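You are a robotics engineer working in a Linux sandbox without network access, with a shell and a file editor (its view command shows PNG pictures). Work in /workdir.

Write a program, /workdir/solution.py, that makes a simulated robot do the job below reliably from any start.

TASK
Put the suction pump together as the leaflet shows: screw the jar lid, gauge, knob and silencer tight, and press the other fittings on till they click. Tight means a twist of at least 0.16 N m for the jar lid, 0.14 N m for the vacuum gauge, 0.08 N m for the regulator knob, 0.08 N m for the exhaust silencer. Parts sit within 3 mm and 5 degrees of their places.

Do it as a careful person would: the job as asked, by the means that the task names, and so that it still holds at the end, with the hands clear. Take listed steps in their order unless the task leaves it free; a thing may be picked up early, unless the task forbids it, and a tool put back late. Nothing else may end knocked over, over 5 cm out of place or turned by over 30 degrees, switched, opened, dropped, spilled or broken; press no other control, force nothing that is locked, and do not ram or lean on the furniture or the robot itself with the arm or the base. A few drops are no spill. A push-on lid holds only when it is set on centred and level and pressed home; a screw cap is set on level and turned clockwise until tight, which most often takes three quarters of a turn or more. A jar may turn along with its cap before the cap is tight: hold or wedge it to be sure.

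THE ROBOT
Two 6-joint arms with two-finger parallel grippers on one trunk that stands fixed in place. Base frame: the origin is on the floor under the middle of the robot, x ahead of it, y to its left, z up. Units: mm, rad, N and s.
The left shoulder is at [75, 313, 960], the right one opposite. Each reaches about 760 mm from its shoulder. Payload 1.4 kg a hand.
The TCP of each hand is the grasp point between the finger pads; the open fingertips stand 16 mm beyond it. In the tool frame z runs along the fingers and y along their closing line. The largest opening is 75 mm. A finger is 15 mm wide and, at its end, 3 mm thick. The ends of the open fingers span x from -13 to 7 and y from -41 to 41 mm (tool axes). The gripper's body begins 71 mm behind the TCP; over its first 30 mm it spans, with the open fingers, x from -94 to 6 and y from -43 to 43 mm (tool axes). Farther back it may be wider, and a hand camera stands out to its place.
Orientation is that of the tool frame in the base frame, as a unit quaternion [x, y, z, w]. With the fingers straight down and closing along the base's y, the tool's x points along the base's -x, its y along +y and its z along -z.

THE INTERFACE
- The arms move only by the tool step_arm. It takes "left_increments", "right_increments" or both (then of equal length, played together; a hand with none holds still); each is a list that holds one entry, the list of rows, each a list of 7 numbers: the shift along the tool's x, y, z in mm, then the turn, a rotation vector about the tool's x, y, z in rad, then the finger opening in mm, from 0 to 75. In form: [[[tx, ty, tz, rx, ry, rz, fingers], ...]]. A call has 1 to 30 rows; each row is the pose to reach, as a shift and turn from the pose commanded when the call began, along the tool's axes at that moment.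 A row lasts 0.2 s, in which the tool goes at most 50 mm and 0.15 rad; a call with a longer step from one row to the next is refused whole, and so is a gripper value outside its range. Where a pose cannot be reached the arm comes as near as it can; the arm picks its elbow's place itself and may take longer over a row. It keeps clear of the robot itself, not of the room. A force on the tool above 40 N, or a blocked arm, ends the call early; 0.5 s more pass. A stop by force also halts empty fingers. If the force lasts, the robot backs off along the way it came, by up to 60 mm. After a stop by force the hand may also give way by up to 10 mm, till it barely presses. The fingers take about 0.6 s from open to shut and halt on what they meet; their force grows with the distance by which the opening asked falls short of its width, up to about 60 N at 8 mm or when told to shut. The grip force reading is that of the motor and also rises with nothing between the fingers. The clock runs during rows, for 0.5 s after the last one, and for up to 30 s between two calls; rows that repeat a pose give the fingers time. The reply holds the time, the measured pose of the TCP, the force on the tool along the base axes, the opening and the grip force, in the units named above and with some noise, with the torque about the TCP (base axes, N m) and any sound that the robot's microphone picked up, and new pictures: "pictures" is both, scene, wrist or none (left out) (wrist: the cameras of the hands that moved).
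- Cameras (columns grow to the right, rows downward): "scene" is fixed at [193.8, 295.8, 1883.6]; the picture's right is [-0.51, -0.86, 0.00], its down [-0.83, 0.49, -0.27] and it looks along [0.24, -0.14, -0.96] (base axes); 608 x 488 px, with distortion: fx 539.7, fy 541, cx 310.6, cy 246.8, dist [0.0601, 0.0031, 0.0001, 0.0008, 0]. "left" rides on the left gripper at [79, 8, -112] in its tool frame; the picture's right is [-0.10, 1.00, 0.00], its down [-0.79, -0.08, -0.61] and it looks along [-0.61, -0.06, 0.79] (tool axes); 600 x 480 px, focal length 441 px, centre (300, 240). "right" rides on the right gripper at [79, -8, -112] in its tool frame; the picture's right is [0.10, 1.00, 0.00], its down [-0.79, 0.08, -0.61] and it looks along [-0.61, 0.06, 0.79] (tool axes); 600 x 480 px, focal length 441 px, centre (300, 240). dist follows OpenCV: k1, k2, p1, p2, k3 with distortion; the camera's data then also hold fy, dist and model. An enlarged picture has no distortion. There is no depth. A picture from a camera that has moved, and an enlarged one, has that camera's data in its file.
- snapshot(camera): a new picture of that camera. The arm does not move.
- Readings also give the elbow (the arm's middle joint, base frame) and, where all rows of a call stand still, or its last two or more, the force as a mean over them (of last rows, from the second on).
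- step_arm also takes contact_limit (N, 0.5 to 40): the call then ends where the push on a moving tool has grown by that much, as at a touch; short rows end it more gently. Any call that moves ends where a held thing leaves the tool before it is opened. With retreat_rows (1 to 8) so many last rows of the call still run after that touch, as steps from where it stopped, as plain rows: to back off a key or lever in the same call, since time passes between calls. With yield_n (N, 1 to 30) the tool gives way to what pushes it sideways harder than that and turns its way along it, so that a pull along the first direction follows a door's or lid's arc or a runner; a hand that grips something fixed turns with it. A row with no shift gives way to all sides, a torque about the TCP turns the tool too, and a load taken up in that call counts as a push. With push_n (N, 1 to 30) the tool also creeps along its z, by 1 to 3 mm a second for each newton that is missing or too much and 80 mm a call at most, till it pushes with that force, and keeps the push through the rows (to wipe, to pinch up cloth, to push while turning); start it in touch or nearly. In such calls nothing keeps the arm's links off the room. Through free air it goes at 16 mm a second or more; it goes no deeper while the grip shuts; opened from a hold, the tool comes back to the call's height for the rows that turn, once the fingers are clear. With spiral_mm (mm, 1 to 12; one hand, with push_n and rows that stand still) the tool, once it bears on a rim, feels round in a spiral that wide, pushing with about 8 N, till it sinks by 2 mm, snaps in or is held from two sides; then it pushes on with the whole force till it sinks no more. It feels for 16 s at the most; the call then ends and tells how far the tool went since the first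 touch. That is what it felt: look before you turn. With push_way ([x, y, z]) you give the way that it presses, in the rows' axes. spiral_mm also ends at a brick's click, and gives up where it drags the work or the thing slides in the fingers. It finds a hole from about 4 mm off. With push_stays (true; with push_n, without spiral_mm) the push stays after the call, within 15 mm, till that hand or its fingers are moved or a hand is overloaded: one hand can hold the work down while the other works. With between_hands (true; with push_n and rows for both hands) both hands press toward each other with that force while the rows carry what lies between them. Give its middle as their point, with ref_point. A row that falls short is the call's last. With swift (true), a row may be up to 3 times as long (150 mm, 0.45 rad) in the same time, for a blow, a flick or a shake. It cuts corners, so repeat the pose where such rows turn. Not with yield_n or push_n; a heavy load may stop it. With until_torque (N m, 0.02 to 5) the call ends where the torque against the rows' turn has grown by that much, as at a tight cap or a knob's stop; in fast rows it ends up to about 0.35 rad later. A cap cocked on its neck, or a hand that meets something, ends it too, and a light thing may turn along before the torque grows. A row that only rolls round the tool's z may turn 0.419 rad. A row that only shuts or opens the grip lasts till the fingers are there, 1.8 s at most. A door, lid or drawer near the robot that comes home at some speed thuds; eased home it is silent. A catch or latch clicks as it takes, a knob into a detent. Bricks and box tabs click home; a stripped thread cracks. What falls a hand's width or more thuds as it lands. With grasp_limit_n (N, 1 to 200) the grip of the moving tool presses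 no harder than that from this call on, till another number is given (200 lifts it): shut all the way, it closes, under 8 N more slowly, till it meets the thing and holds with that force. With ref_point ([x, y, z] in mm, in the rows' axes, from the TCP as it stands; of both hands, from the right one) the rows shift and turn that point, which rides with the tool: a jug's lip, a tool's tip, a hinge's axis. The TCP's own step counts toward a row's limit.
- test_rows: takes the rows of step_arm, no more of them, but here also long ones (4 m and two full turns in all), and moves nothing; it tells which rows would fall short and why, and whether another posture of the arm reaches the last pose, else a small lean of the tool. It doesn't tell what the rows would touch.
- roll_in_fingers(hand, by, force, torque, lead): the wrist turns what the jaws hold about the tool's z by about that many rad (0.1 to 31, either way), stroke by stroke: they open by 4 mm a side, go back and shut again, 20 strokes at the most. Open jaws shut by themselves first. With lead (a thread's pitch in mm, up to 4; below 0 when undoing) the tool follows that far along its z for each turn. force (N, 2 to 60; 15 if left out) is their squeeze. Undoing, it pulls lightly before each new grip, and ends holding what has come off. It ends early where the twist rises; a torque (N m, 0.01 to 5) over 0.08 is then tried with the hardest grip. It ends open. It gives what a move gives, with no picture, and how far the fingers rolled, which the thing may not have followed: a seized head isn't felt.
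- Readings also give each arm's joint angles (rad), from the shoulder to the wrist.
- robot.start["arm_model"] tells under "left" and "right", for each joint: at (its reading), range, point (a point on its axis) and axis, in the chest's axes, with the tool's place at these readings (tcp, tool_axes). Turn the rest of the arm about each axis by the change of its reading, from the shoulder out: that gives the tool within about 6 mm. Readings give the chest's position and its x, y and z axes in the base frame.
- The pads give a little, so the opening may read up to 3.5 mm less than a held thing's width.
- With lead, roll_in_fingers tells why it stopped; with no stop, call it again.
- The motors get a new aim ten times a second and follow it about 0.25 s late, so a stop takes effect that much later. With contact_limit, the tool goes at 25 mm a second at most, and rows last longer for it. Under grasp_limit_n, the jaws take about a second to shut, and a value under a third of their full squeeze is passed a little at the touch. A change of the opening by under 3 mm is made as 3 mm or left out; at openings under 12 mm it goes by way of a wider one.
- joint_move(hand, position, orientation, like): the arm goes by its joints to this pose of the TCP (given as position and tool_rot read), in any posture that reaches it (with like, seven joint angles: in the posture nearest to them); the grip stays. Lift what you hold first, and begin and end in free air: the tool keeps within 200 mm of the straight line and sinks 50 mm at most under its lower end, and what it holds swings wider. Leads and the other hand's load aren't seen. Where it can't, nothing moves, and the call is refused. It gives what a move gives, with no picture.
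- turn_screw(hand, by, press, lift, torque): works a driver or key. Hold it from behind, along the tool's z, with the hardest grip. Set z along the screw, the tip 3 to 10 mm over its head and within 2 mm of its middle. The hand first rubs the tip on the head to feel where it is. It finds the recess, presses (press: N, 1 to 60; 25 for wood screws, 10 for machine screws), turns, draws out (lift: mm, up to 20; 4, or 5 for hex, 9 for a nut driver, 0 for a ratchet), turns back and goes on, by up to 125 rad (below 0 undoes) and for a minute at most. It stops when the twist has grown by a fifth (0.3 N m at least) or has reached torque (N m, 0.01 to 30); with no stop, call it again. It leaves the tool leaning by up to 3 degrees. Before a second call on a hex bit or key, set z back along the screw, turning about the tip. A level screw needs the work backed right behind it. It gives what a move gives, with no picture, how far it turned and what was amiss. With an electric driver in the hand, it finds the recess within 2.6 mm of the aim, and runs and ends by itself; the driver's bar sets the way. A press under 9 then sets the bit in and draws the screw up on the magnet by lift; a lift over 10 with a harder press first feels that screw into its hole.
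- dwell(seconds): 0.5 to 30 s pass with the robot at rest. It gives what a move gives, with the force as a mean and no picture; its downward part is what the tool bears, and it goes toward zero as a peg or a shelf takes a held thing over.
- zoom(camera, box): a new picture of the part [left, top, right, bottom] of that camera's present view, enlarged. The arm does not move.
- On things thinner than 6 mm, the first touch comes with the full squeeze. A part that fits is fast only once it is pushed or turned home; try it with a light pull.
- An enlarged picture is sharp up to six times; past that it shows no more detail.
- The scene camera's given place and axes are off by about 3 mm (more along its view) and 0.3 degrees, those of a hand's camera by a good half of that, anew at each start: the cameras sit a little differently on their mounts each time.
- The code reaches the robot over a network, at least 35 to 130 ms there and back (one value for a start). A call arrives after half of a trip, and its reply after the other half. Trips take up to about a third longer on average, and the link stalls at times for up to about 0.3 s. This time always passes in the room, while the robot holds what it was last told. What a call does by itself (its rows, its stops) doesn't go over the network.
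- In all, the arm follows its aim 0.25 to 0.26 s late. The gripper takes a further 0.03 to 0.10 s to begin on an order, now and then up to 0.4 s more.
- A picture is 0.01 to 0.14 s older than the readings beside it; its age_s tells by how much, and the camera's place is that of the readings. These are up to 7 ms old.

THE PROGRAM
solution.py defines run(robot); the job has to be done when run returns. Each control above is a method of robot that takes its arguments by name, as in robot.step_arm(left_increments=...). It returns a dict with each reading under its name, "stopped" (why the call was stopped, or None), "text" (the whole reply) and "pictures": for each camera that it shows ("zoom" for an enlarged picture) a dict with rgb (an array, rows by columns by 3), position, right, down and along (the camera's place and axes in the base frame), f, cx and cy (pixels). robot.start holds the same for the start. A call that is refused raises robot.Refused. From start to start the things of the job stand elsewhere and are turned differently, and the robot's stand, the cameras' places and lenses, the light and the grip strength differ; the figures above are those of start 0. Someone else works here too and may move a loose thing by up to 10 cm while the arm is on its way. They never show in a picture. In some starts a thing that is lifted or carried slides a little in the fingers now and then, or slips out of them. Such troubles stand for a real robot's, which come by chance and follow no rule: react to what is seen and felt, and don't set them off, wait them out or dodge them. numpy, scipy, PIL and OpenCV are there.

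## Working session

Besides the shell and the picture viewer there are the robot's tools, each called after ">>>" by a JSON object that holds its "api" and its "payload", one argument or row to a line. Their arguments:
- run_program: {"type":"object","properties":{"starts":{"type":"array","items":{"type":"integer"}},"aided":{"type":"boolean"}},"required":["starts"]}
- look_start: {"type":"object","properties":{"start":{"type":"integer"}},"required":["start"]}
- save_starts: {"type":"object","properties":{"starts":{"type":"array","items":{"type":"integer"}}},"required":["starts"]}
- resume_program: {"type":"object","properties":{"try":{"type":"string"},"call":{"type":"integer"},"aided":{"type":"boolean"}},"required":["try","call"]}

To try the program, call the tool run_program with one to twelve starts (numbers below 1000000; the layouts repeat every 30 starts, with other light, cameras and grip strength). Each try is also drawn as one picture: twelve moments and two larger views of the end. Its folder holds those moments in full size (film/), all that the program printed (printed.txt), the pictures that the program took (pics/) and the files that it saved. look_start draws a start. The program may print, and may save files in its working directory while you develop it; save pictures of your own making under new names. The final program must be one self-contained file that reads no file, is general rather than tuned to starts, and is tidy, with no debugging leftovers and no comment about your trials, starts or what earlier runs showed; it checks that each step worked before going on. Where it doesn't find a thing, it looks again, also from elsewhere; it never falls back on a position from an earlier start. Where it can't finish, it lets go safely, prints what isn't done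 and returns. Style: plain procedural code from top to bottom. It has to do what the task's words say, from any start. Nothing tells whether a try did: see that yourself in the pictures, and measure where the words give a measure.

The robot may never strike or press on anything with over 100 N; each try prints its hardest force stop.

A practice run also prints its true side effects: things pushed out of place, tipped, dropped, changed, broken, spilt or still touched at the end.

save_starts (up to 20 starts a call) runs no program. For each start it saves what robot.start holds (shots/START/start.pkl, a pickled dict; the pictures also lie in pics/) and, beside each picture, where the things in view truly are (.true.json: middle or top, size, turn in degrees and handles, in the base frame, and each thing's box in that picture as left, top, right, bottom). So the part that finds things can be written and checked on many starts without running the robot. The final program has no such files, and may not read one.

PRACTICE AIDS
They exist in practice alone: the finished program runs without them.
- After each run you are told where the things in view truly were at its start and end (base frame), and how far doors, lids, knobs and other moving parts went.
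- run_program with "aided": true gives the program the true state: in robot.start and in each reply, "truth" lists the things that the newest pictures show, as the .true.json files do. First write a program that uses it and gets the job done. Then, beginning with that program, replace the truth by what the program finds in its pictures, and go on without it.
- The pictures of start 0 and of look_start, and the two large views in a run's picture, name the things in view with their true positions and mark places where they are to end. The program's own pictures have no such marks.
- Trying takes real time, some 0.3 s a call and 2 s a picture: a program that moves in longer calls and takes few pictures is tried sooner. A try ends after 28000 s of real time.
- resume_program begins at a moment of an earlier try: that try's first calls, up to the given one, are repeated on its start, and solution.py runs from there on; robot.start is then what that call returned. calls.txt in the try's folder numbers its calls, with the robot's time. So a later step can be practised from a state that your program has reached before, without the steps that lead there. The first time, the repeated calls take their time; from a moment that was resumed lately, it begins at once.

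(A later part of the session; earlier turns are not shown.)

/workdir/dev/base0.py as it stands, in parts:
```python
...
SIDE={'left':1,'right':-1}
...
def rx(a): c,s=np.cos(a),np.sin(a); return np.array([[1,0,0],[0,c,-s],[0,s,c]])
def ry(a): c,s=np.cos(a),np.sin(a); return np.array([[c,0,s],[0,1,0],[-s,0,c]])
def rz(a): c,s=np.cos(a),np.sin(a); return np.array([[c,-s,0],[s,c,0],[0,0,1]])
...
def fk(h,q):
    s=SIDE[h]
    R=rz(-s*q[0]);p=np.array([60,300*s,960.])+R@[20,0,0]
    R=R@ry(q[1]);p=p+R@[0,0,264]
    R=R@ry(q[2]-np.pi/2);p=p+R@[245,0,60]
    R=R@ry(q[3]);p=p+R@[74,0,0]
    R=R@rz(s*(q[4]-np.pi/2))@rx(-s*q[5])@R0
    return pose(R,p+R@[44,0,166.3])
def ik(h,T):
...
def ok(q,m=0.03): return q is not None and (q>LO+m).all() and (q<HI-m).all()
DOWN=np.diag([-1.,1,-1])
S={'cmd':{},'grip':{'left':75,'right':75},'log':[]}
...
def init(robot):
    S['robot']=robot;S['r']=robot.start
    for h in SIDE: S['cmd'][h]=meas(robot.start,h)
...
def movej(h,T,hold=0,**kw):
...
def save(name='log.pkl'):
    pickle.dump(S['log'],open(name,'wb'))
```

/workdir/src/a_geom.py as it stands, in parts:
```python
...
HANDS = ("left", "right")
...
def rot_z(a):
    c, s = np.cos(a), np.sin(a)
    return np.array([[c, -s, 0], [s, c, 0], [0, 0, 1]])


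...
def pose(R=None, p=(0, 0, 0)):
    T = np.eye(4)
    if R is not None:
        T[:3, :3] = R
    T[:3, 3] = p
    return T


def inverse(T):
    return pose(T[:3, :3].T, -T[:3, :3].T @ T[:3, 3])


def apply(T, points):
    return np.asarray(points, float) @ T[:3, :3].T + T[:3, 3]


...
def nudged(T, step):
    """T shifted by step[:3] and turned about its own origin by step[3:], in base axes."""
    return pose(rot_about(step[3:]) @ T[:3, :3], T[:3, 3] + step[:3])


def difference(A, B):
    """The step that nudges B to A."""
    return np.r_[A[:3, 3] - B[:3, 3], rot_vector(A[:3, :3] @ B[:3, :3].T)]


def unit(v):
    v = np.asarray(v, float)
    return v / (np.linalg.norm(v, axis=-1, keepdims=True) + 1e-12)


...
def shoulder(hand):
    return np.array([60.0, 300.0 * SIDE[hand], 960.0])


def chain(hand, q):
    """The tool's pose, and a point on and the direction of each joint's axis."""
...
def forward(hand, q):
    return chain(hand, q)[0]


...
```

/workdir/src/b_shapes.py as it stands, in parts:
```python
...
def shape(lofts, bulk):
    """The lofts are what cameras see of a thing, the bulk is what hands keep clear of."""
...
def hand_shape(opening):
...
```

```bash
cd /workdir && cat > /tmp/m.py <<'E'
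import pickle,sys
exec(open('/workdir/src/a_geom.py').read())
np.set_printoptions(precision=1,suppress=True,linewidth=200)
def grav(hand,q):
    T,P,A=chain(hand,q);cs=[(P[1]+P[2])/2,(P[2]+P[3])/2,(P[3]+P[4])/2,P[4]+T[:3,2]*60];ms=[1.2,0.85,0.45,0.9];t=np.zeros(6)
    for j in range(1,6):
        for k in range(4):
            if k+1>=j or k==3: t[j]+=A[j]@np.cross(cs[k]-P[j],[0,0,-9.81e-3*ms[k]])
    return t
for st in (0,2):
    log=pickle.load(open(f'runs/010_start{st}/log.pkl','rb'))
    i=0
    for h in HANDS:
        for n in range(1,10):
            m=9 if n<3 else 3
            L=log[i:i+m];i+=m
            s=np.sign(L[1][1]-L[2][1]);e1=L[1][1]-L[1][2];e2=L[2][1]-L[2][2]
            if st==0 or n<4: print(st,h[0],'band',(s*(e1-e2)/2*1e3),'bias',(e1+e2)/2*1e3,'g',grav(h,L[0][1])[1:5])
            if n==1:
                for l in L[3:]: print('      ',round(((l[1]-L[2][1])*-s)[0]*1e3),(l[2]-L[2][2])*-s*1e3)
E
python /tmp/m.py; ls runs/010_start0/pics | tail -5
```

```text
0 l band [ 2.  22.5  9.5 25.5 25.5 21. ] bias [-0.1  2.1 -8.1  4.9  2.4 -1.1] g [ 8.2  5.3  0.9 -0. ]
       0 [ 2.  5.  5. 16. 12.  9.]
       2 [ 3.  6.  5. 16. 14. 10.]
       4 [ 3.  6.  5. 16. 15. 10.]
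       6 [ 5.  6.  5. 21. 19. 12.]
       10 [ 5.  6.  5. 21. 24. 17.]
       18 [17.  6. 10. 28. 33. 23.]
0 l band [ 2.  15.  19.5 13.  19.5 17.5] bias [  2.7   2.9 -13.    2.8   0.2   2.7] g [8.8 5.2 0.8 0. ]
0 l band [ 6.5 13.5 14.  29.  21.  19.5] bias [-6.5 -1.3 -3.1  2.8 -4.9 -6.8] g [3.7 5.1 0.7 0.1]
0 l band [ 1.  20.5 16.  20.5 21.  19. ] bias [ -0.5 -11.8  -2.2  -1.8  -1.4  -1.4] g [7.6 5.4 1.1 0. ]
0 l band [ 1.  10.  16.5 20.5 24.  14.5] bias [-2.9 -5.1 -9.2  5.4  0.3 -2.3] g [ 3.7  5.1  0.7 -0.2]
0 l band [ 5.5  6.5 22.  20.5 21.  16.5] bias [ 1.1  1.5 -8.5 -0.9  2.4  2. ] g [ 3.1  5.2  0.9 -0.2]
0 l band [ 4.5 20.  21.  24.5 20.5 21.5] bias [-1.2 -2.5 -7.3 -0.2 -1.7 -1.2] g [5.7 5.1 0.7 0. ]
0 l band [ 6.5  9.  17.  25.5 27.  16.5] bias [-2.1  2.7 -1.5 -4.3 -3.9 -6.2] g [2.9 5.1 0.8 0.2]
0 l band [ 2.  16.5 18.5 24.5 25.5 18.5] bias [-2.4 -2.6 -1.9 -6.2 -3.9 -3.5] g [4.1 5.2 1.  0.1]
0 r band [ 8.  11.5 11.  21.  22.  20.5] bias [ 4.1  2.1 -4.3  6.8 -6.3 -0.9] g [5.3 4.8 0.4 0.1]
       0 [-0. -0.  2. 13. 16.  7.]
       2 [-0. -0.  2. 15. 16.  7.]
       4 [ 7. -0.  2. 17. 21. 18.]
       6 [ 7. -0.  2. 19. 23. 20.]
       10 [ 7. -0.  9. 26. 23. 21.]
       18 [15. -0. 18. 33. 30. 25.]
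0 r band [ 4.5 23.5 18.5 24.5 14.  17. ] bias [ -3.8  -1.2 -11.7   8.6  -7.4  -5.2] g [7.9 4.9 0.5 0.2]
0 r band [-0.  20.  21.  26.5 19.5 22.5] bias [ 0.9 -7.9 -0.6 -1.1  1.6 -2.1] g [9.4 4.6 0.3 0.1]
0 r band [ 7.5 10.  15.  23.  22.  21. ] bias [ 4.7  2.   1.2 -8.6 -1.7  2.3] g [3.9 5.1 0.8 0.1]
0 r band [ 4.5 16.  21.5 27.5 15.5 20. ] bias [-1.4  3.8 -7.   3.1 -0.6  0.4] g [5.  5.  0.7 0. ]
0 r band [ 3.5 14.5 23.  28.5 20.5 20. ] bias [ 3.7  0.9 -3.1  2.7  0.4  1.1] g [4.8 5.1 0.7 0. ]
0 r band [ 6.   9.5 17.5 18.5 15.  16. ] bias [ 3.9  1.9  1.8 -4.3  0.3  0.7] g [ 6.6  4.5  0.1 -0. ]
0 r band [ 6.  14.5 16.  25.5 18.  24.5] bias [-5.6 -0.1 -4.  -2.  -3.6 -6.6] g [ 5.4  5.2  0.9 -0. ]
0 r band [ 4.   9.  13.5 28.  21.  27.5] bias [ -7.5   2.6  -5.7   2.3 -10.5  -6.1] g [3.2 5.2 0.8 0.1]
2 l band [ 0.5 24.5  9.  27.5 23.  23. ] bias [-1.6 -9.9  5.4 -4.1  1.9 -3.1] g [ 8.2  5.3  0.9 -0. ]
       0 [ 2.  7.  3. 14. 16.  9.]
       2 [ 4.  7.  5. 17. 16.  9.]
       4 [ 6.  7.  5. 19. 18. 18.]
       6 [ 6.  8.  5. 19. 18. 20.]
       10 [ 6. 12.  5. 19. 21. 20.]
       18 [13. 15.  7. 23. 30. 32.]
2 l band [ 2.  18.5 24.5 16.  17.  18.5] bias [ -4.3  -6.6  10.  -10.2  -4.3  -0.3] g [8.8 5.2 0.8 0. ]
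2 l band [ 4.5 14.5 21.  22.  21.  25. ] bias [ 5.5 -0.3 -5.1 -0.2  2.1  6.7] g [3.7 5.1 0.7 0.1]
2 r band [ 6.   9.  17.5 25.  24.  21. ] bias [ 2.1  4.6  1.2  1.8 -2.3 -1.4] g [5.3 4.8 0.4 0.1]
       0 [ 1.  2.  1. 16. 10. 10.]
       2 [ 1. -0.  1. 21. 10. 10.]
       4 [ 1. -0.  1. 21. 10. 10.]
       6 [ 5.  2.  7. 25. 19. 21.]
       10 [10.  2. 10. 26. 24. 24.]
       18 [14.  2. 12. 30. 28. 28.]
2 r band [-0.  25.5 26.  26.5 21.5 20.5] bias [ -1.3   7.8 -20.2   8.6  -3.9  -3.7] g [7.9 4.9 0.5 0.2]
2 r band [ 4.  21.   7.  20.5 23.5 21. ] bias [ 0.9 -6.9  1.4 -4.1  0.6  1.4] g [9.4 4.6 0.3 0.1]
107_scene.png
108_right.json
108_right.png
108_scene.json
108_scene.png
```

```bash
cd /workdir
cat > src/c_vision.py <<'E'

# ---------------------------------------------------------------- what is known about the scene

world = {}
arms = {}

# Each arm's calibration: joint offsets, joint play, the camera's place on the hand and the arm's on the trunk.
OFFSET, PLAY, MOUNT, ROOT = slice(0, 6), slice(6, 12), slice(12, 18), slice(18, 24)
CALIBRATION_SPREAD = np.array([0.05] * 6 + [0.002] * 6 + [2.5] * 3 + [0.004] * 3 + [1.0] * 3 + [0.003] * 3)
JOINT_SPREAD = np.array([0.003, 0.002, 0.002, 0.003, 0.003, 0.004])


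def root_error(hand):
    root = pose(None, shoulder(hand))
    return nudged(root, arms[hand]["calibration"][ROOT]) @ inverse(root)


def mount(hand):
    return nudged(CAMERA_MOUNT[hand], arms[hand]["calibration"][MOUNT])


def joint_error(state):
    """True less read joint angles, for an arm as it stands or as it stood for a picture."""
    calibration = arms[state["hand"]]["calibration"]
    return calibration[OFFSET] + calibration[PLAY] * state["lag"] + state["error"]


def tool_pose(state):
    return root_error(state["hand"]) @ forward(state["hand"], state["q"] + joint_error(state))


def camera_pose(state):
    return tool_pose(state) @ mount(state["hand"])


def put(name, T, parent=None):
    """Notes a thing's pose in the base frame, or in the frame of the hand or thing that carries it."""
    world["things"][name] = {"pose": T, "parent": parent}


def parent_of(name):
    return world["things"][name]["parent"] if name in world["things"] else None


def pose_of(name, view=None):
    if name is None:
        return np.eye(4)
    if name in HANDS:
        return tool_pose(view if view is not None and view["hand"] == name else arms[name])
    return pose_of(parent_of(name), view) @ world["things"][name]["pose"]


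def pass_to(name, parent):
    put(name, inverse(pose_of(parent)) @ pose_of(name), parent)


def floor_height(points):
    """The height of the table or tray floor under each point."""
    height = np.full(np.shape(points)[:-1], TABLE_Z)
    for tray in TRAYS:
        if tray in world["things"]:
            local = np.abs(apply(inverse(pose_of(tray)), points))
            height = np.where((local[..., 0] < 130) & (local[..., 1] < 150), TABLE_Z + 4, height)
    return height


# ---------------------------------------------------------------- pictures and outlines


def colour_features(rgb):
    logs = np.log(rgb + 12)
    return np.stack([logs[..., 0] - logs[..., 1], logs[..., 2] - logs[..., 1], logs.mean(-1)], -1)


def likeness(features, colour):
    """How well balanced pixel colours suit a colour class, from 0 to 1."""
    model = COLOURS[colour]
    shade = features[..., 2] - model[..., 2]
    tint = (features[..., :2] - model[..., :2] - model[..., 6:8] * shade[..., None]) / model[..., 3:5]
    return 1 / (1 + (((tint ** 2).sum(-1) + (shade / model[..., 5]) ** 2) / 9) ** 2)


def project(view, points):
    return points[..., :2] / np.maximum(points[..., 2:], 1) * view["f"] + view["c"]


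def sample(layer, uv, outside=0):
    """Values of a picture-sized layer at the nearest pixels."""
    u, v = np.rint(uv[..., 0]).astype(int), np.rint(uv[..., 1]).astype(int)
    rows, columns = layer.shape[:2]
    inside = (u >= 3) & (v >= 3) & (u < columns - 3) & (v < rows - 3)
    return np.where(inside, layer[np.clip(v, 0, rows - 1), np.clip(u, 0, columns - 1)], outside)


def make_view(hand, picture):
    arm = arms[hand]
    view = {key: np.copy(arm[key]) for key in ("q", "lag")}
    view.update(hand=hand, error=np.zeros(6), f=picture["f"], c=np.array([picture["cx"], picture["cy"]]) - 0.5,
                fingers=hand_shape(max(arm["opening"], 0)),
                image=cv2.GaussianBlur(picture["rgb"].astype(np.float32), (0, 0), 0.7) * arm["gain"])
    hidden = np.zeros(view["image"].shape[:2], np.uint8)
    for quad in project(view, apply(inverse(mount(hand)), view["fingers"]["quads"])):
        cv2.fillPoly(hidden, [np.rint(quad).astype(np.int32)], 1)
    view["clear"] = cv2.dilate(hidden, np.ones((9, 9), np.uint8)) == 0
    return view


def balance_colours(hand, views):
    """Scales a camera's colours so that the lit table reads as a neutral 100."""
    grid = np.stack(np.meshgrid(np.arange(320, 720, 8), np.arange(-500, 600, 8), [TABLE_Z]), -1).reshape(-1, 3)
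    pixels = []
    for view in views:
        uv = project(view, apply(inverse(camera_pose(view)), grid))
        u, v = np.rint(uv[sample(view["clear"], uv, False)]).astype(int).T
        pixels.append(view["image"][v, u])
    pixels = np.concatenate(pixels)
    features = colour_features(pixels)
    kept = (np.abs(features[:, :2]).max(1) < 0.28) & (features[:, 2] > np.percentile(features[:, 2], 40))
    for reach in (0.1, 0.06, 0.04):
        kept &= np.linalg.norm(features[:, :2] - np.median(features[kept, :2], 0), axis=1) < reach
    gain = (100 / np.percentile(pixels[kept], 60, axis=0)).astype(np.float32)
    arms[hand]["gain"] = arms[hand]["gain"] * gain
    for view in views:
        view["image"] *= gain


def solids_in(view, without=()):
    """The known things as (shape, pose) in a view's camera frame."""
    to_camera = inverse(camera_pose(view))
    return [(SHAPES[name], to_camera @ pose_of(name, view)) for name in world["things"] if name not in without]


def cast(solids, rays):
    """Depth, colour class and surface normal of what each ray meets first."""
    depth, colour, normal = np.full(len(rays), 1e9), np.full(len(rays), BARE), np.zeros((len(rays), 3))
    directions = unit(rays)
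    for solid, T in solids:
        near = np.flatnonzero(np.linalg.norm(np.cross(directions, apply(T, solid["middle"])), axis=1) < solid["radius"])
        if not len(near):
            continue
        quads, normals = apply(T, solid["quads"]), solid["normals"] @ T[:3, :3].T
        planes = (normals * quads[:, 0]).sum(1)
        for first, last in solid["groups"]:
            corners, chosen = quads[first:last].reshape(-1, 3), near
            if corners[:, 2].min() > 5:
                flat = corners[:, :2] / corners[:, 2:]
                chosen = near[((rays[near, :2] >= flat.min(0)) & (rays[near, :2] <= flat.max(0))).all(1)]
            if not len(chosen):
                continue
            faces = first + np.flatnonzero(planes[first:last] < 0)
            sides = np.cross(quads[faces], np.roll(quads[faces], -1, 1))
            within = rays[chosen] @ sides[:, 0].T <= 1e-9
            for k in (1, 2, 3):
                within &= rays[chosen] @ sides[:, k].T <= 1e-9
            ray, face = np.nonzero(within)
            ray, face = chosen[ray], faces[face]
            reach = planes[face] / ((normals[face] * rays[ray]).sum(1) - 1e-12)
            order = np.argsort(-reach)
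            order = order[(reach[order] > 0) & (reach[order] < depth[ray[order]])]
            ray, face = ray[order], face[order]
            depth[ray], colour[ray], normal[ray] = reach[order], solid["colour"][face], normals[face]
    return depth, colour, normal


def outline(view, solid, T, others, spacing=3.0, masked=True):
    """Points on the visible edges of a shape at pose T in the camera frame, with the colours on their two sides."""
    facing = ((inverse(T)[:3, 3] - solid["quads"][:, 0]) * solid["normals"]).sum(1) > 0
    first, second = facing[solid["faces"]].T
    a, b = apply(T, solid["a"]), apply(T, solid["b"])
    edge = np.flatnonzero(((first != second) | (first & second & solid["sharp"])) & (a[:, 2] > 20) & (b[:, 2] > 20))
    along = project(view, b[edge]) - project(view, a[edge])
    spans = np.minimum(np.linalg.norm(along, axis=1), 1500) + 1e-9
    ends = np.cumsum(spans)
    marks = np.arange(spacing / 2, spans.sum() - 1e-6, spacing)
    k = np.searchsorted(ends, marks)
    edge, share = edge[k], 1 - (ends[k] - marks) / spans[k]
    points = a[edge] + (b[edge] - a[edge]) * share[:, None]
    line = {"edge": edge, "share": share, "points": points, "uv": project(view, points),
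            "out": unit(along[k, ::-1] * (-1, 1)) * np.where(first[edge], 1, -1)[:, None],
            "face": np.where(first[edge], solid["faces"][edge, 0], solid["faces"][edge, 1])}
    kept = sample(view["clear"] | (not masked), line["uv"], False)
    line = {key: value[kept] for key, value in line.items()}
    rays = line["points"] / line["points"][:, 2:]
    rays[:, :2] += line["out"] * 1e-5
    depth, line["outer"], normal = cast([(solid, T)] + others, rays)
    line["inner"] = solid["colour"][line["face"]]
    up = camera_pose(view)[2, :3]
    slope = np.where(depth < 1e9, normal @ up, 1) - solid["normals"][line["face"]] @ T[:3, :3].T @ up
    kept = (depth > line["points"][:, 2] - 0.5) & ((line["inner"] != line["outer"]) | (np.abs(slope) > 0.5))
    return {key: value[kept] for key, value in line.items()}


def edge_candidates(view, line, reach):
    """Offsets of picture edges across each outline point, weighted by contrast and by the colours beside them."""
    steps = np.arange(-reach - 3, reach + 4)
    profile = 0
    for aside in (-1.3, 0, 1.3):
        uv = (line["uv"] + aside * line["out"][:, ::-1] * (1, -1))[:, None] + line["out"][:, None] * steps[:, None]
        profile = profile + cv2.remap(view["image"], uv.astype(np.float32), None, cv2.INTER_LINEAR,
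                                      borderMode=cv2.BORDER_REPLICATE) / 3
    slope = np.linalg.norm(profile[:, 3:-1] - profile[:, 1:-3], axis=2)
    before, here, after = slope[:, :-2], slope[:, 1:-1], slope[:, 2:]
    peak = (here >= before) & (here > after)
    offsets = steps[3:-3] + np.where(peak, (before - after) / (2 * (before + after - 2 * here) - 1e-9), 0)
    contrast = here / (profile[:, 3:-3].mean(2) + 20)
    features = colour_features(profile)
    inner, outer = likeness(features, line["inner"][:, None]), likeness(features, line["outer"][:, None])
    suits = np.maximum(inner[:, :-6], inner[:, 1:-5]) * (0.3 + 0.7 * np.maximum(outer[:, 5:-1], outer[:, 6:]))
    return offsets, peak * suits * contrast ** 3 / (contrast ** 3 + 0.11 ** 3)


# ---------------------------------------------------------------- fitting shapes to pictures

RESTING = (100, 100, 0.3, 0.004, 0.004, 1.0)
SETTLED = (2.0, 2.0, 0.05, 0.0002, 0.0002, 0.015)
FIXED = (0.01, 0.01, 0.01, 0.0001, 0.0001, 0.0001)
NARROW, MEDIUM, WIDE = (3, 1.6, 1), (9, 5, 3, 1.6, 1), (24, 15, 9, 5, 3, 1.6, 1)


def leverage(points, pulls, axes, origin):
    """How the edge offsets change with a shift along given axes and a turn about them at an origin."""
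    return np.c_[pulls @ axes, np.cross(points - origin, pulls) @ axes]


def sensitivities(view, name, line, calibrate):
    """For each unknown that moves this outline in this view, how it does so."""
    hand, camera, inside = view["hand"], camera_pose(view), line["points"]
    pulls = np.c_[line["out"], -(line["out"] * inside[:, :2]).sum(1) / inside[:, 2]] * view["f"] / inside[:, 2:]
    points, pulls = apply(camera, inside), pulls @ camera[:3, :3].T
    effects = {}
    while name in world["things"]:
        effects[name] = leverage(points, pulls, pose_of(parent_of(name), view)[:3, :3],
                                 apply(pose_of(name, view), SHAPES[name]["middle"]))
        name = parent_of(name)
    _, hinges, axes = chain(hand, view["q"] + joint_error(view))
    joints = -(np.cross(points[:, None] - hinges, pulls[:, None]) * axes).sum(2) * (name != hand)
    effects[id(view)] = joints
    if calibrate:
        effects[hand] = np.c_[joints, joints * view["lag"], -leverage(points, pulls, tool_pose(view)[:3, :3], camera[:3, 3]),
                              -leverage(points, pulls, np.eye(3), shoulder(hand)) * (name != hand)]
    return effects


def fit(views, spreads, blurs=MEDIUM, calibrate=False):
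    """Moves the named things, each within its spread, and the cameras until outlines and pictures agree.

    Returns for each thing the share of its outline that the pictures bear out, and the number of points in view.
    """
    priors = {**spreads, **{id(view): JOINT_SPREAD for view in views}}
    values = {**{name: np.zeros(6) for name in spreads}, **{id(view): view["error"] for view in views}}
    if calibrate:
        priors.update({hand: CALIBRATION_SPREAD for hand in HANDS})
        values.update({hand: arms[hand]["calibration"] for hand in HANDS})
    ends = np.cumsum([len(spread) for spread in priors.values()])
    slots = {key: np.arange(end - len(priors[key]), end) for key, end in zip(priors, ends)}
    stiffness = 1 / np.concatenate(list(priors.values())) ** 2
    begun = {name: world["things"][name]["pose"] @ pose(None, SHAPES[name]["middle"]) for name in spreads}
    support = {}
    for blur in blurs:
        blocks = []
        for view in views:
            to_camera = inverse(camera_pose(view))
            lines = {name: outline(view, SHAPES[name], to_camera @ pose_of(name, view), solids_in(view, [name]),
                                   3 if name in PARTS else 5 + blur / 2) for name in spreads}
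            if calibrate:
                line = outline(view, view["fingers"], inverse(mount(view["hand"])), [], 8, masked=False)
                tips = (apply(mount(view["hand"]), line["points"])[:, 2] > -10) & (line["outer"] != BLACK)
                lines[view["hand"]] = {key: value[tips] for key, value in line.items()}
            for name, line in lines.items():
                if len(line["uv"]) > 3:
                    effects = {key: effect for key, effect in sensitivities(view, name, line, calibrate).items() if key in slots}
                    blocks.append((name, np.concatenate([slots[key] for key in effects]), np.hstack(list(effects.values())),
                                   *edge_candidates(view, line, int(2.2 * blur + 2))))
        present, step = np.concatenate([values[key] for key in priors]), np.zeros(ends[-1])
        for _ in range(5):
            normal, right = np.diag(stiffness), -stiffness * present
            support = {name: [np.zeros(0)] for name in priors}
            for name, slot, effect, offsets, weights in blocks:
                pull = weights * np.exp(-0.5 * ((offsets - (effect @ step[slot])[:, None]) / blur) ** 2)
                total = pull.sum(1) + 1e-9
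                trust = total / (total + 0.2) / (1 + 0.5 * blur ** 2)
                normal[np.ix_(slot, slot)] += effect.T @ (effect * trust[:, None])
                right[slot] += effect.T @ (trust * (pull * offsets).sum(1) / total)
                support[name].append(pull.max(1))
            step = np.linalg.solve(normal, right)
        for key, slot in slots.items():
            values[key] += step[slot]
        for name, T in begun.items():
            world["things"][name]["pose"] = nudged(T, values[name]) @ pose(None, -SHAPES[name]["middle"])
    support = {name: np.concatenate(support[name]) for name in spreads}
    return {name: (borne.sum() / (len(borne) + 3), len(borne)) for name, borne in support.items()}
E
cat > dev/h.py <<'E'
"""dev harness: exec all src files into the caller's namespace"""
import glob,pickle,sys,time,os
for _f in sorted(glob.glob('/workdir/src/*.py')): exec(compile(open(_f).read(),_f,'exec'))
np.set_printoptions(precision=2,suppress=True,linewidth=200)
from PIL import Image
LONG={'pump':'pump unit','jar':'collection jar','cage':'float cage','ball':'float ball','gasket':'jar gasket','holster':'wand holster','wand':'suction wand','lid':'jar lid','elbow':'patient elbow','filter':'bacteria filter','pipe':'link pipe','gauge':'vacuum gauge','knob':'regulator knob','silencer':'exhaust silencer','handle':'carrying handle','jar tray':'jar tray','fittings tray':'fittings tray','leaflet':'suction pump leaflet'}
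CN='BARE TEAL CREAM DARK BLUE BRASS WHITE GREY GLASS RED ORANGE YELLOW GREEN PURPLE SKY BRONZE STEEL BLACK PAPER'.split()
def hcat(ims):
    h=max(i.shape[0] for i in ims)
    return np.hstack([np.pad(i,((0,h-i.shape[0]),(0,3),(0,0))) for i in ims])
def vcat(ims):
    h=max(i.shape[1] for i in ims)
    return np.vstack([np.pad(i,((0,3),(0,h-i.shape[1]),(0,0))) for i in ims])
def grid(ims,cols): return vcat([hcat(ims[i:i+cols]) for i in range(0,len(ims),cols)])
def show(im,name='/workdir/v/a.png'): Image.fromarray(im).save(name)
def drawn(view,names=None,scale=1,box=None,fingers=False,spacing=3):
    im=np.clip(255*(np.maximum(view['image'],0)/170)**0.75,0,255).astype(np.uint8)
    o=np.zeros(2)
    if box is not None:
        cx,cy,r=box;o=np.rint([cx-r,cy-r]);r=int(r)
        im=cv2.warpAffine(im,np.array([[1,0,-o[0]],[0,1,-o[1]]],float),(2*r,2*r))
    im=cv2.resize(im,None,fx=scale,fy=scale,interpolation=cv2.INTER_CUBIC)
    C=inverse(camera_pose(view))
    ls=[outline(view,SHAPES[n],C@pose_of(n,view),solids_in(view,[n]),spacing) for n in (world['things'] if names is None else names) if n in world['things']]
    if fingers: ls.append(outline(view,view['fingers'],inverse(mount(view['hand'])),[],4,False))
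    for l in ls:
        for u in ((l['uv']-o+0.5)*scale).astype(int):
            if 0<=u[0]<im.shape[1]-1 and 0<=u[1]<im.shape[0]-1:
                im[u[1],u[0]]=(255,0,255)
                if scale>1.9: im[u[1]:u[1]+2,u[0]:u[0]+2]=(255,0,255)
    return im
def crop(view,name,size=300,names=None,pad=1.15):
    P=apply(inverse(camera_pose(view))@pose_of(name,view),SHAPES[name]['middle']);u=project(view,P);r=int(np.clip(pad*SHAPES[name]['radius']*view['f']/max(P[2],30),25,300))
    return drawn(view,[name] if names is None else names,size/2/r,(u[0],u[1],r))
def truth_pose(t,name):
    R=rot_z(np.radians(t['yaw']));p=np.array(t['centre'])-R@SHAPES[name]['middle'];p[2]=t['foot_top_z'][0]
    return pose(R,p)
def blank():
    world.clear();world['things']={}
    for h in HANDS: arms[h]=dict(hand=h,calibration=np.zeros(len(CALIBRATION_SPREAD)),gain=np.ones(3,np.float32),error=np.zeros(6),lag=np.zeros(6),q=np.array([-.7,-.15,1.9,1.4,1.57,0]),opening=75)
def load009(st):
    truth,out=pickle.load(open(f'/workdir/runs/009_start{st}/z.pkl','rb'))
    blank();views=[]
    for h,T,r in out:
        q=np.delete(r[h+'_joint angles'],2);a=arms[h]
        a['lag']=np.clip(a['lag']+(q-a['q'])/.003,-1,1);a['q']=q;a['opening']=r[h+'_opening']
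        views.append(make_view(h,r['pictures'][h]))
    for h in HANDS: balance_colours(h,[v for v in views if v['hand']==h])
    return truth,views
E
cat > /tmp/t.py <<'E'
exec(open('/workdir/dev/h.py').read())
truth,views=load009(1)
show(grid([drawn(views[i],[],1.5,fingers=True) for i in (1,8,15,17)],2))
print({h:arms[h]['gain'] for h in HANDS})
for n,(i,u,v) in dict(teal=(1,200,230),cream=(4,230,260),creamside=(4,260,160),dark=(14,150,140),fing=(1,350,330)).items(): print(n,views[i]['image'][v,u],colour_features(views[i]['image'][v,u]))
E
rm -f v/a.png; python /tmp/t.py
```

```text
{'left': array([1.  , 0.83, 0.78], dtype=float32), 'right': array([0.98, 0.92, 0.94], dtype=float32)}
teal [51.74 76.36 79.93] [-0.33  0.04  4.39]
cream [128.77 121.26 115.59] [ 0.05 -0.04  4.9 ]
creamside [61.33 59.73 53.43] [ 0.02 -0.09  4.25]
dark [29.72 30.22 32.72] [-0.01  0.06  3.76]
fing [19.82 20.57 21.42] [-0.02  0.03  3.48]
```

View /workdir/v/a.png

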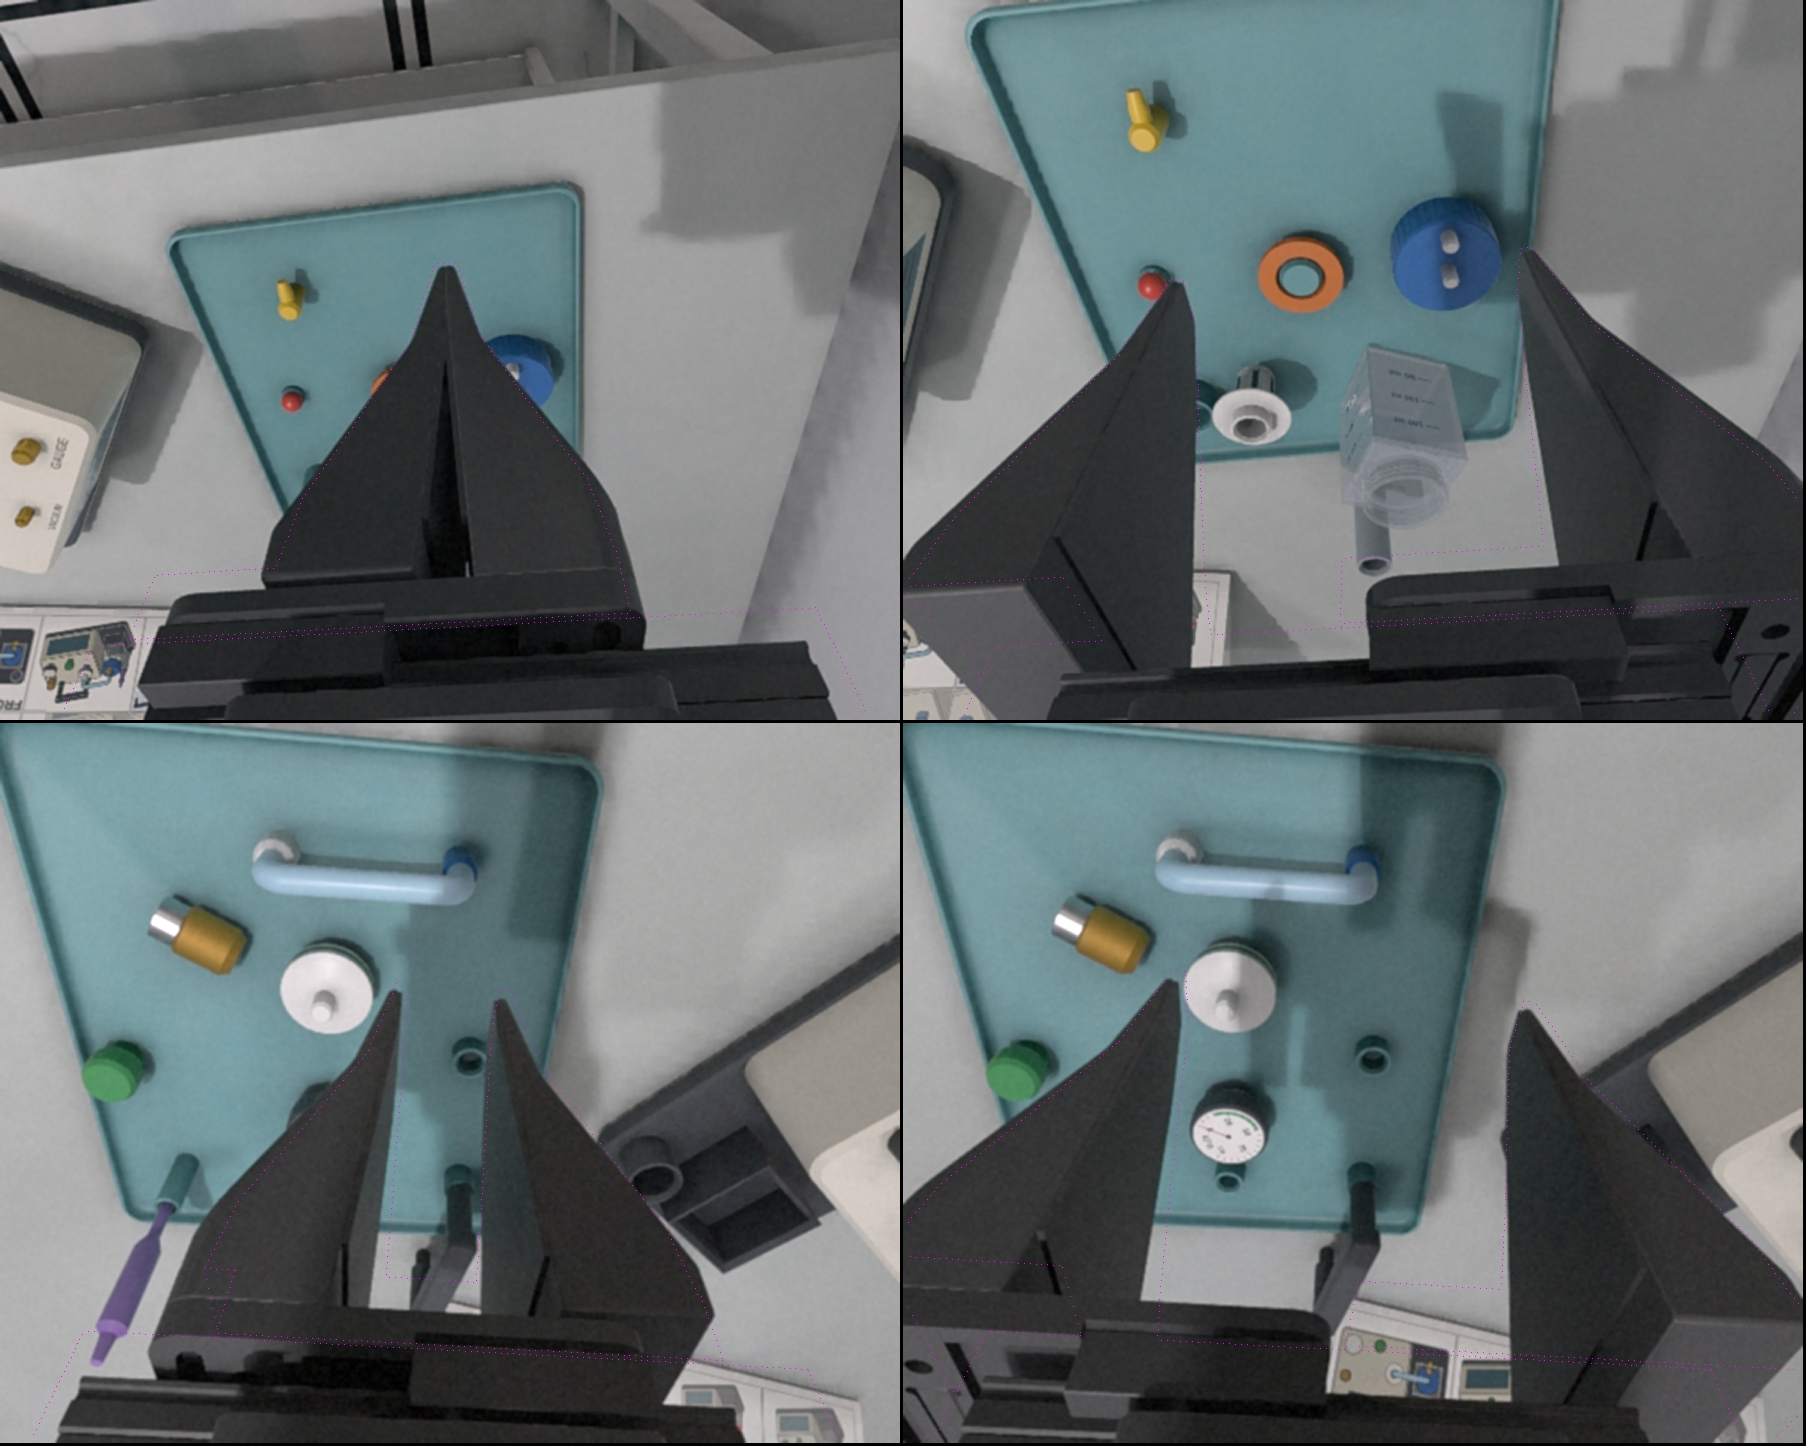

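```bash
cd /workdir && cat > src/b2_colours.py <<'E'
COLOURS = np.tile([0,0,4.4,9,9,9,0,0.],(19,1))
COLOURS[0]=[0,0,4.55,.04,.05,.25,0,0]
COLOURS[1]=[-.35,.03,4.3,.08,.05,.35,0,0]
COLOURS[2]=[.03,-.06,4.6,.04,.05,.35,0,0]
COLOURS[3]=[-.01,.06,3.7,.05,.05,.25,0,0]
COLOURS[17]=[-.01,.03,3.5,.05,.05,.25,0,0]
E
cat > dev/cal1.py <<'E'
exec(open('/workdir/dev/h.py').read())
res={}
for st in map(int,sys.argv[1:]):
    t0=time.time()
    truth,views=load009(st)
    for n in LANDMARKS: put(n,truth_pose(truth[LONG[n]],n))
    s=fit(views,{n:(10,10,.05,.0002,.0002,.05) for n in LANDMARKS},(40,)+WIDE+(1,),True)
    print(st,round(time.time()-t0,1),{n:(round(a,2),b) for n,(a,b) in s.items()},[(difference(pose_of(n),truth_pose(truth[LONG[n]],n))[[0,1,5]]*[1,1,57]).round(1) for n in LANDMARKS])
    for h in HANDS:
        c=arms[h]['calibration'];k=np.array([1,1,1,1e3,1e3,1e3])
        print('   ',(c[OFFSET]*1e3).round(),(c[PLAY]*1e3).round(1),(c[MOUNT]*k).round(1),(c[ROOT]*k).round(1),'err',(np.std([v['error'] for v in views if v['hand']==h],0)*1e3).round(1))
show(grid([drawn(views[i],None,1.5,fingers=True) for i in (2,4,14,17)],2))
E
rm -f v/a.png; python dev/cal1.py 2 3 4 5 1
```

```text
2 2.7 {'pump': (np.float64(0.58), 3952), 'jar tray': (np.float64(0.5), 4802), 'fittings tray': (np.float64(0.51), 3139)} [array([-1.1, 11.8,  1.8]), array([-9.4,  9.5,  1.7]), array([6.7, 8.1, 1.8])]
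    [-42.  25. -27.  75.  -6.  27.] [-0.  -2.2  0.  -1.7 -3.  -1.6] [-0.1 -1.1  1.4 -3.1 -0.9  0.7] [ 0.4  0.2  0.3  5.8 -8.8  0.2] err [1.2 1.5 0.9 3.5 2.6 2.2]
    [ 31.  17. -34.   5.  23.  29.] [-1.9  0.4 -0.1 -1.8  0.5 -1.8] [ 0.2  2.3  4.1 -0.4  1.5  3.3] [-0.4 -0.5 -0.3  0.1 -7.4  0.1] err [1.3 1.3 0.6 2.4 1.9 3.3]
3 2.5 {'pump': (np.float64(0.58), 3710), 'jar tray': (np.float64(0.51), 3480), 'fittings tray': (np.float64(0.61), 4267)} [array([13.5, -8.4, -1. ]), array([18.6, -6.1, -0.6]), array([10.5, -8.6, -0.6])]
    [  7.   6. -26. -40. -24.  16.] [-0.7 -1.  -1.8 -4.  -0.  -2.1] [ 0.1  1.   6.9  2.3 -0.1 -3.3] [-0.6  2.   0.6  3.3 -1.3 -0. ] err [1.5 1.7 1.  2.9 1.4 2.8]
    [-24.  20. -36.  11. -17. -22.] [-2.3  0.9  0.7 -0.3 -0.1 -1.4] [-1.6 -0.3  3.3  2.4 -0.9  1.8] [ 0.1 -1.7  0.4  1.  -3.7 -0.1] err [1.4 1.4 1.3 2.6 2.4 1.9]
4 2.3 {'pump': (np.float64(0.55), 3202), 'jar tray': (np.float64(0.53), 4287), 'fittings tray': (np.float64(0.49), 3159)} [array([-14.5,   1.8,   0.3]), array([-16.3,   4.1,  -0.1]), array([-11.6,   0.5,   0.4])]
    [ -8.  27. -36. 100.   7.  -2.] [-0.3 -0.1  0.1 -3.2 -0.7  0.1] [ 0.1 -1.1  4.9  1.2 -3.1  0.5] [ 0.3  0.5 -0.1  3.8 -8.5  0. ] err [2.1 1.  1.  3.4 2.3 2.2]
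    [  9.  15. -20.  69.  11. -19.] [-1.8  0.7  1.2 -1.2  1.  -1.6] [-1.1  1.5  6.  -4.9  0.4  5.6] [ 0.1 -0.6 -0.   0.1 -7.2  0. ] err [0.9 1.9 0.8 2.  2.5 2.1]
5 2.5 {'pump': (np.float64(0.53), 3622), 'jar tray': (np.float64(0.5), 4140), 'fittings tray': (np.float64(0.53), 3717)} [array([-1.9,  1.5,  0.3]), array([-1.3,  3. , -0.4]), array([-0.1,  0.6,  0. ])]
    [  9.  30. -46.  48.  25. -61.] [-1.  -1.7 -0.7 -3.4 -0.5 -1.1] [-2.1 -1.5  5.   3.4 -2.5  0.5] [ 0.1  0.   0.6  3.8 -8.3 -0. ] err [1.6 2.5 0.8 4.6 2.6 1.5]
    [  2.  18. -28.  32.  14.  23.] [-1.9 -0.7  0.7 -0.3  0.5 -2.2] [-2.7  2.7  6.1 -1.6 -1.   3.6] [-0.  -0.1  1.   2.8 -3.2  0. ] err [1.4 1.1 0.6 2.9 1.8 2.2]
1 2.6 {'pump': (np.float64(0.58), 4015), 'jar tray': (np.float64(0.49), 3673), 'fittings tray': (np.float64(0.54), 3367)} [array([ 7.1, -7.8, -1.1]), array([11.5, -6.5, -0.7]), array([ 3.6, -7.8, -0.4])]
    [ 15.  12. -32. -13.  12.  -1.] [-0.  -0.7 -1.2 -3.1 -1.6  0. ] [-0.4 -0.1  3.2  1.7 -2.8 -1.2] [-0.4 -1.6  0.1  5.  -5.9 -0.1] err [1.5 0.9 0.5 2.6 1.9 1.9]
    [-31.  17. -23.  23. -22. -90.] [-1.7 -1.2  0.2  0.4 -1.6 -1.9] [-0.3  1.3  3.9 -0.9  2.8  1.5] [ 0.2  1.8  0.8 -4.5 -9.1 -0.1] err [1.1 1.4 1.  1.7 2.6 2.6]
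```

View /workdir/v/a.png

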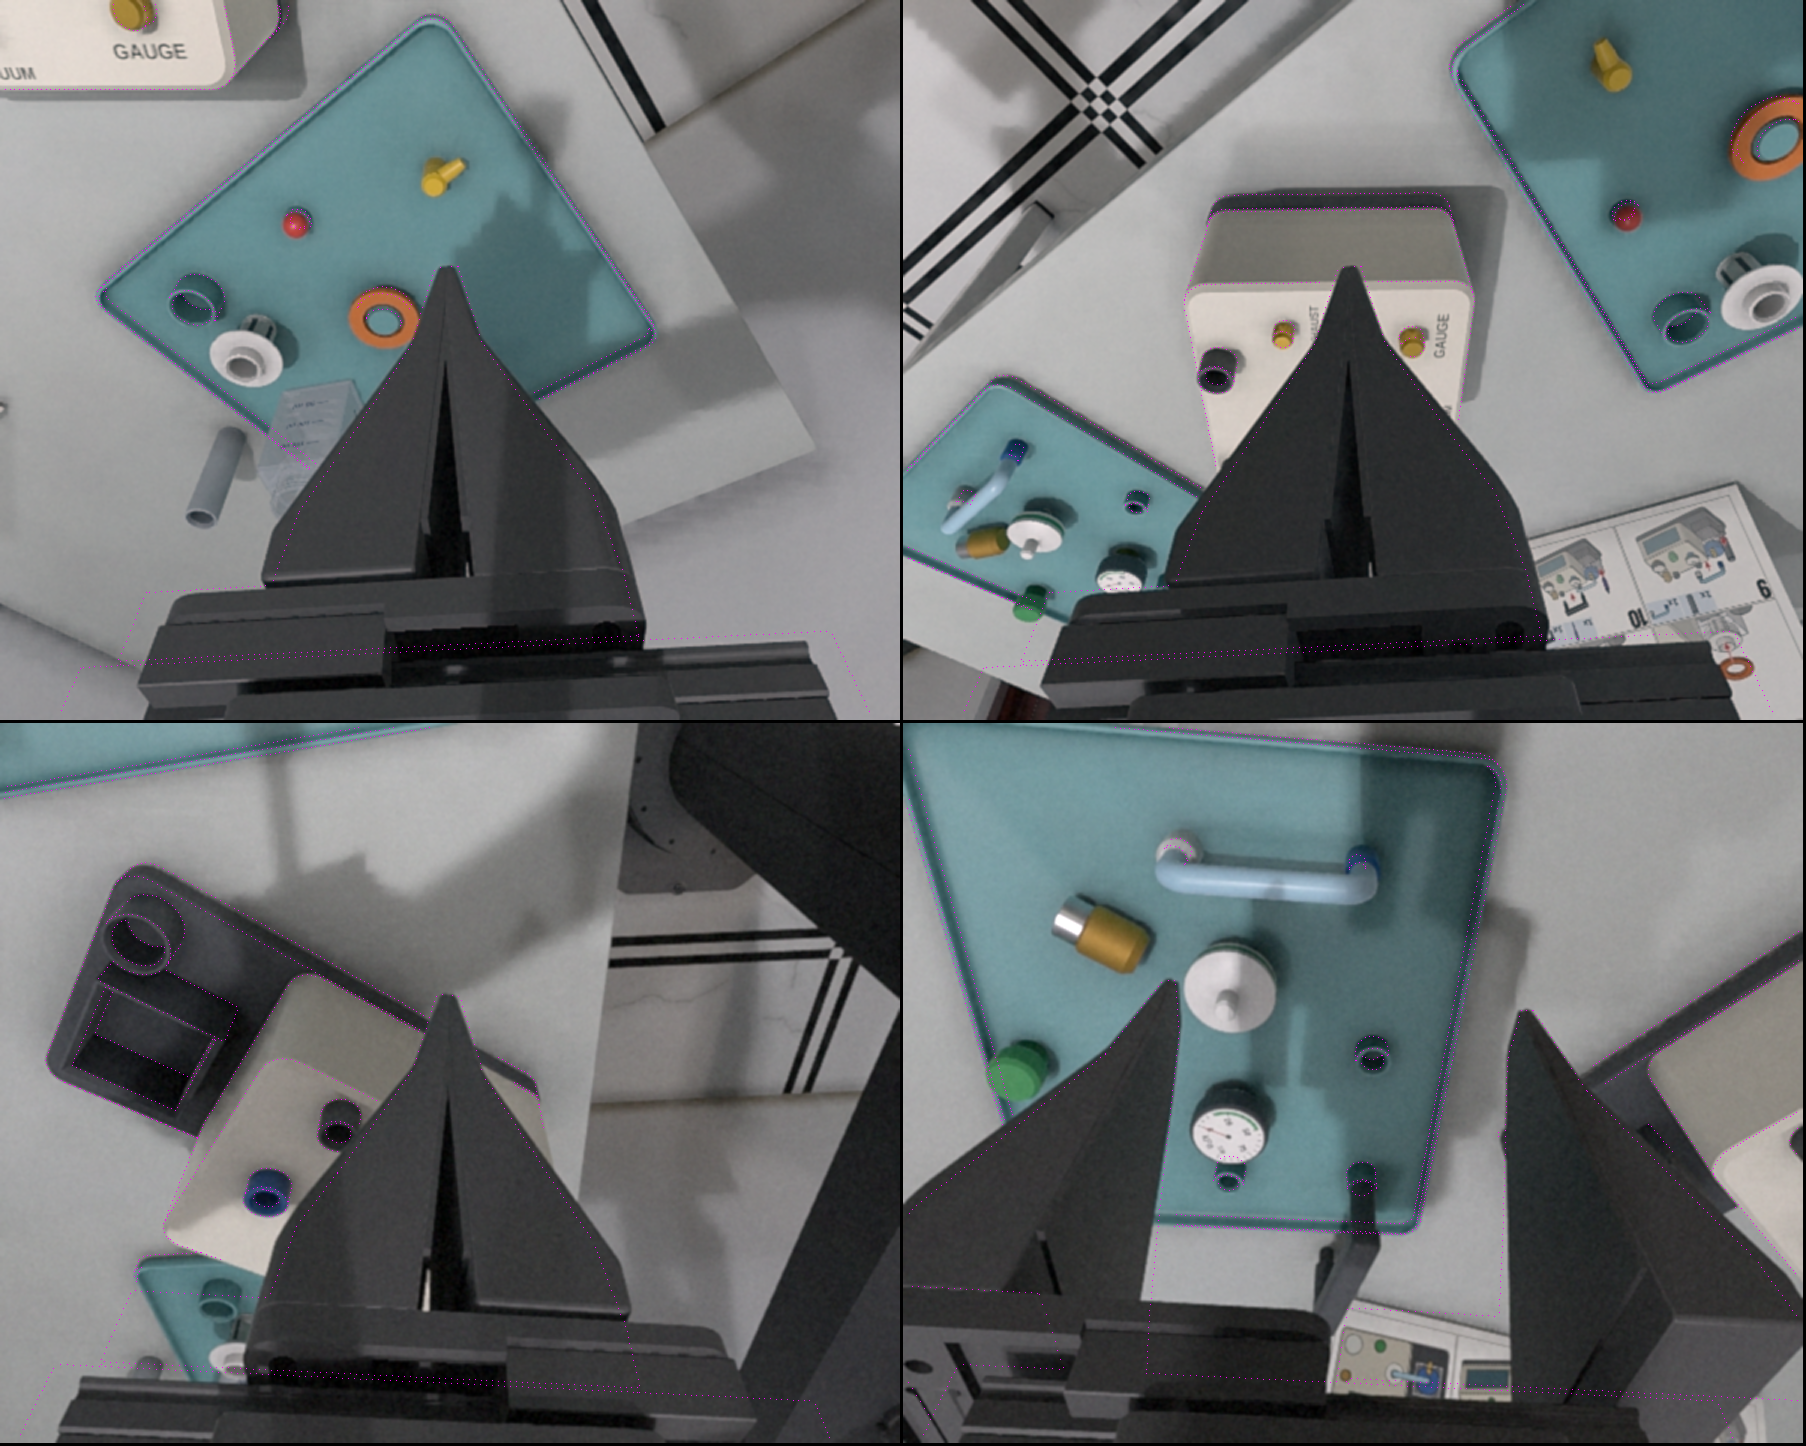

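```bash
cd /workdir && cat > solution.py <<'E'
import sys; sys.path.insert(0,'/workdir/dev')
from base0 import *
PTS=np.array([[0,45,16],[0,-45,16],[-100,65,-49],[-100,-65,-49],[-100,65,-88],[-100,-65,-88],[8,65,-61],[8,-65,-61],[100,0,-112],[80,0,-90],[-44,90,-166],[-44,-90,-166],[-134,0,-166]])
def aim(h,target,rng,dist,zmin,qa):
    for k in range(20000):
        a=np.arctan2(target[1]-300*SIDE[h],target[0]-60)+rng.uniform(-2,2)
        R=rz(a)@ry(-rng.uniform(-.5,.9))@rx(rng.uniform(-.6,.6))@DOWN
        d=R@np.array([-.44,0,.9])
        if d[2]>-.35: continue
        T=pose(R,target-d*rng.uniform(*dist)-R@[79,0,-112])
        q=ik(h,T)
        if not ok(q,.06) or q[2]<.55 or q[2]>2.4: continue
        good=True
        for s in np.linspace(0.1,1,10):
            U=fk(h,qa+(q-qa)*s);P=PTS@U[:3,:3].T+U[:3,3]
            if P[:,2].min()<zmin or P[:,0].max()>650 or P[:,0].min()<(150 if abs(U[1,3])<350 else 0) or (P[:,1]*SIDE[h]).min()<-200: good=False;break
        if good: return T
def run(robot):
    init(robot);rng=np.random.default_rng(int(robot.start['left_position'][0]))
    out=[];truth={t['name']:t for t in robot.start['truth']}
    park={h:pose(rz(SIDE[h]*0.9)@DOWN,[200,SIDE[h]*480,1000]) for h in SIDE}
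    for h in SIDE: movej(h,park[h])
    for t in robot.snapshot(camera='scene')['truth']: truth[t['name']]=t
    N={'left':['jar tray','collection jar','float cage','float ball','jar gasket','wand holster','jar lid','patient elbow'],'right':['fittings tray','suction wand','bacteria filter','link pipe','vacuum gauge','regulator knob','exhaust silencer','carrying handle']}
    for h in SIDE:
        for n in [N[h][0]]*2+N[h]+['pump unit']*6+N[h]+['pump unit']*6+N[h]:
            if n not in truth: continue
            c=np.array(truth[n]['centre'])
            T=aim(h,c,rng,(200,400),912,ik(h,S['cmd'][h]))
            if T is None: continue
            r=movej(h,T,hold=3,grip=rng.choice([75,75,75,50,25,0]),pictures='wrist');p=r['pictures'][h];z=None
            if 'tray' not in n and 'pump' not in n:
                d=c-p['position'];w=d@p['along'];u=300+441*(d@p['right'])/w;v=240+441*(d@p['down'])/w;s=441*np.linalg.norm(truth[n]['size'])/2/w+45
                z=robot.zoom(camera=h,box=[int(max(0,u-s*1.25)),int(max(0,v-s)),int(min(600,u+s*1.25)),int(min(480,v+s))])['pictures']['zoom']
            out.append((h,T,r,n,z))
            for t in r['truth']: truth[t['name']]=t
        movej(h,park[h])
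    pickle.dump((truth,out),open('z.pkl','wb'));print(len(out))
E
```

```text
(no output)
```

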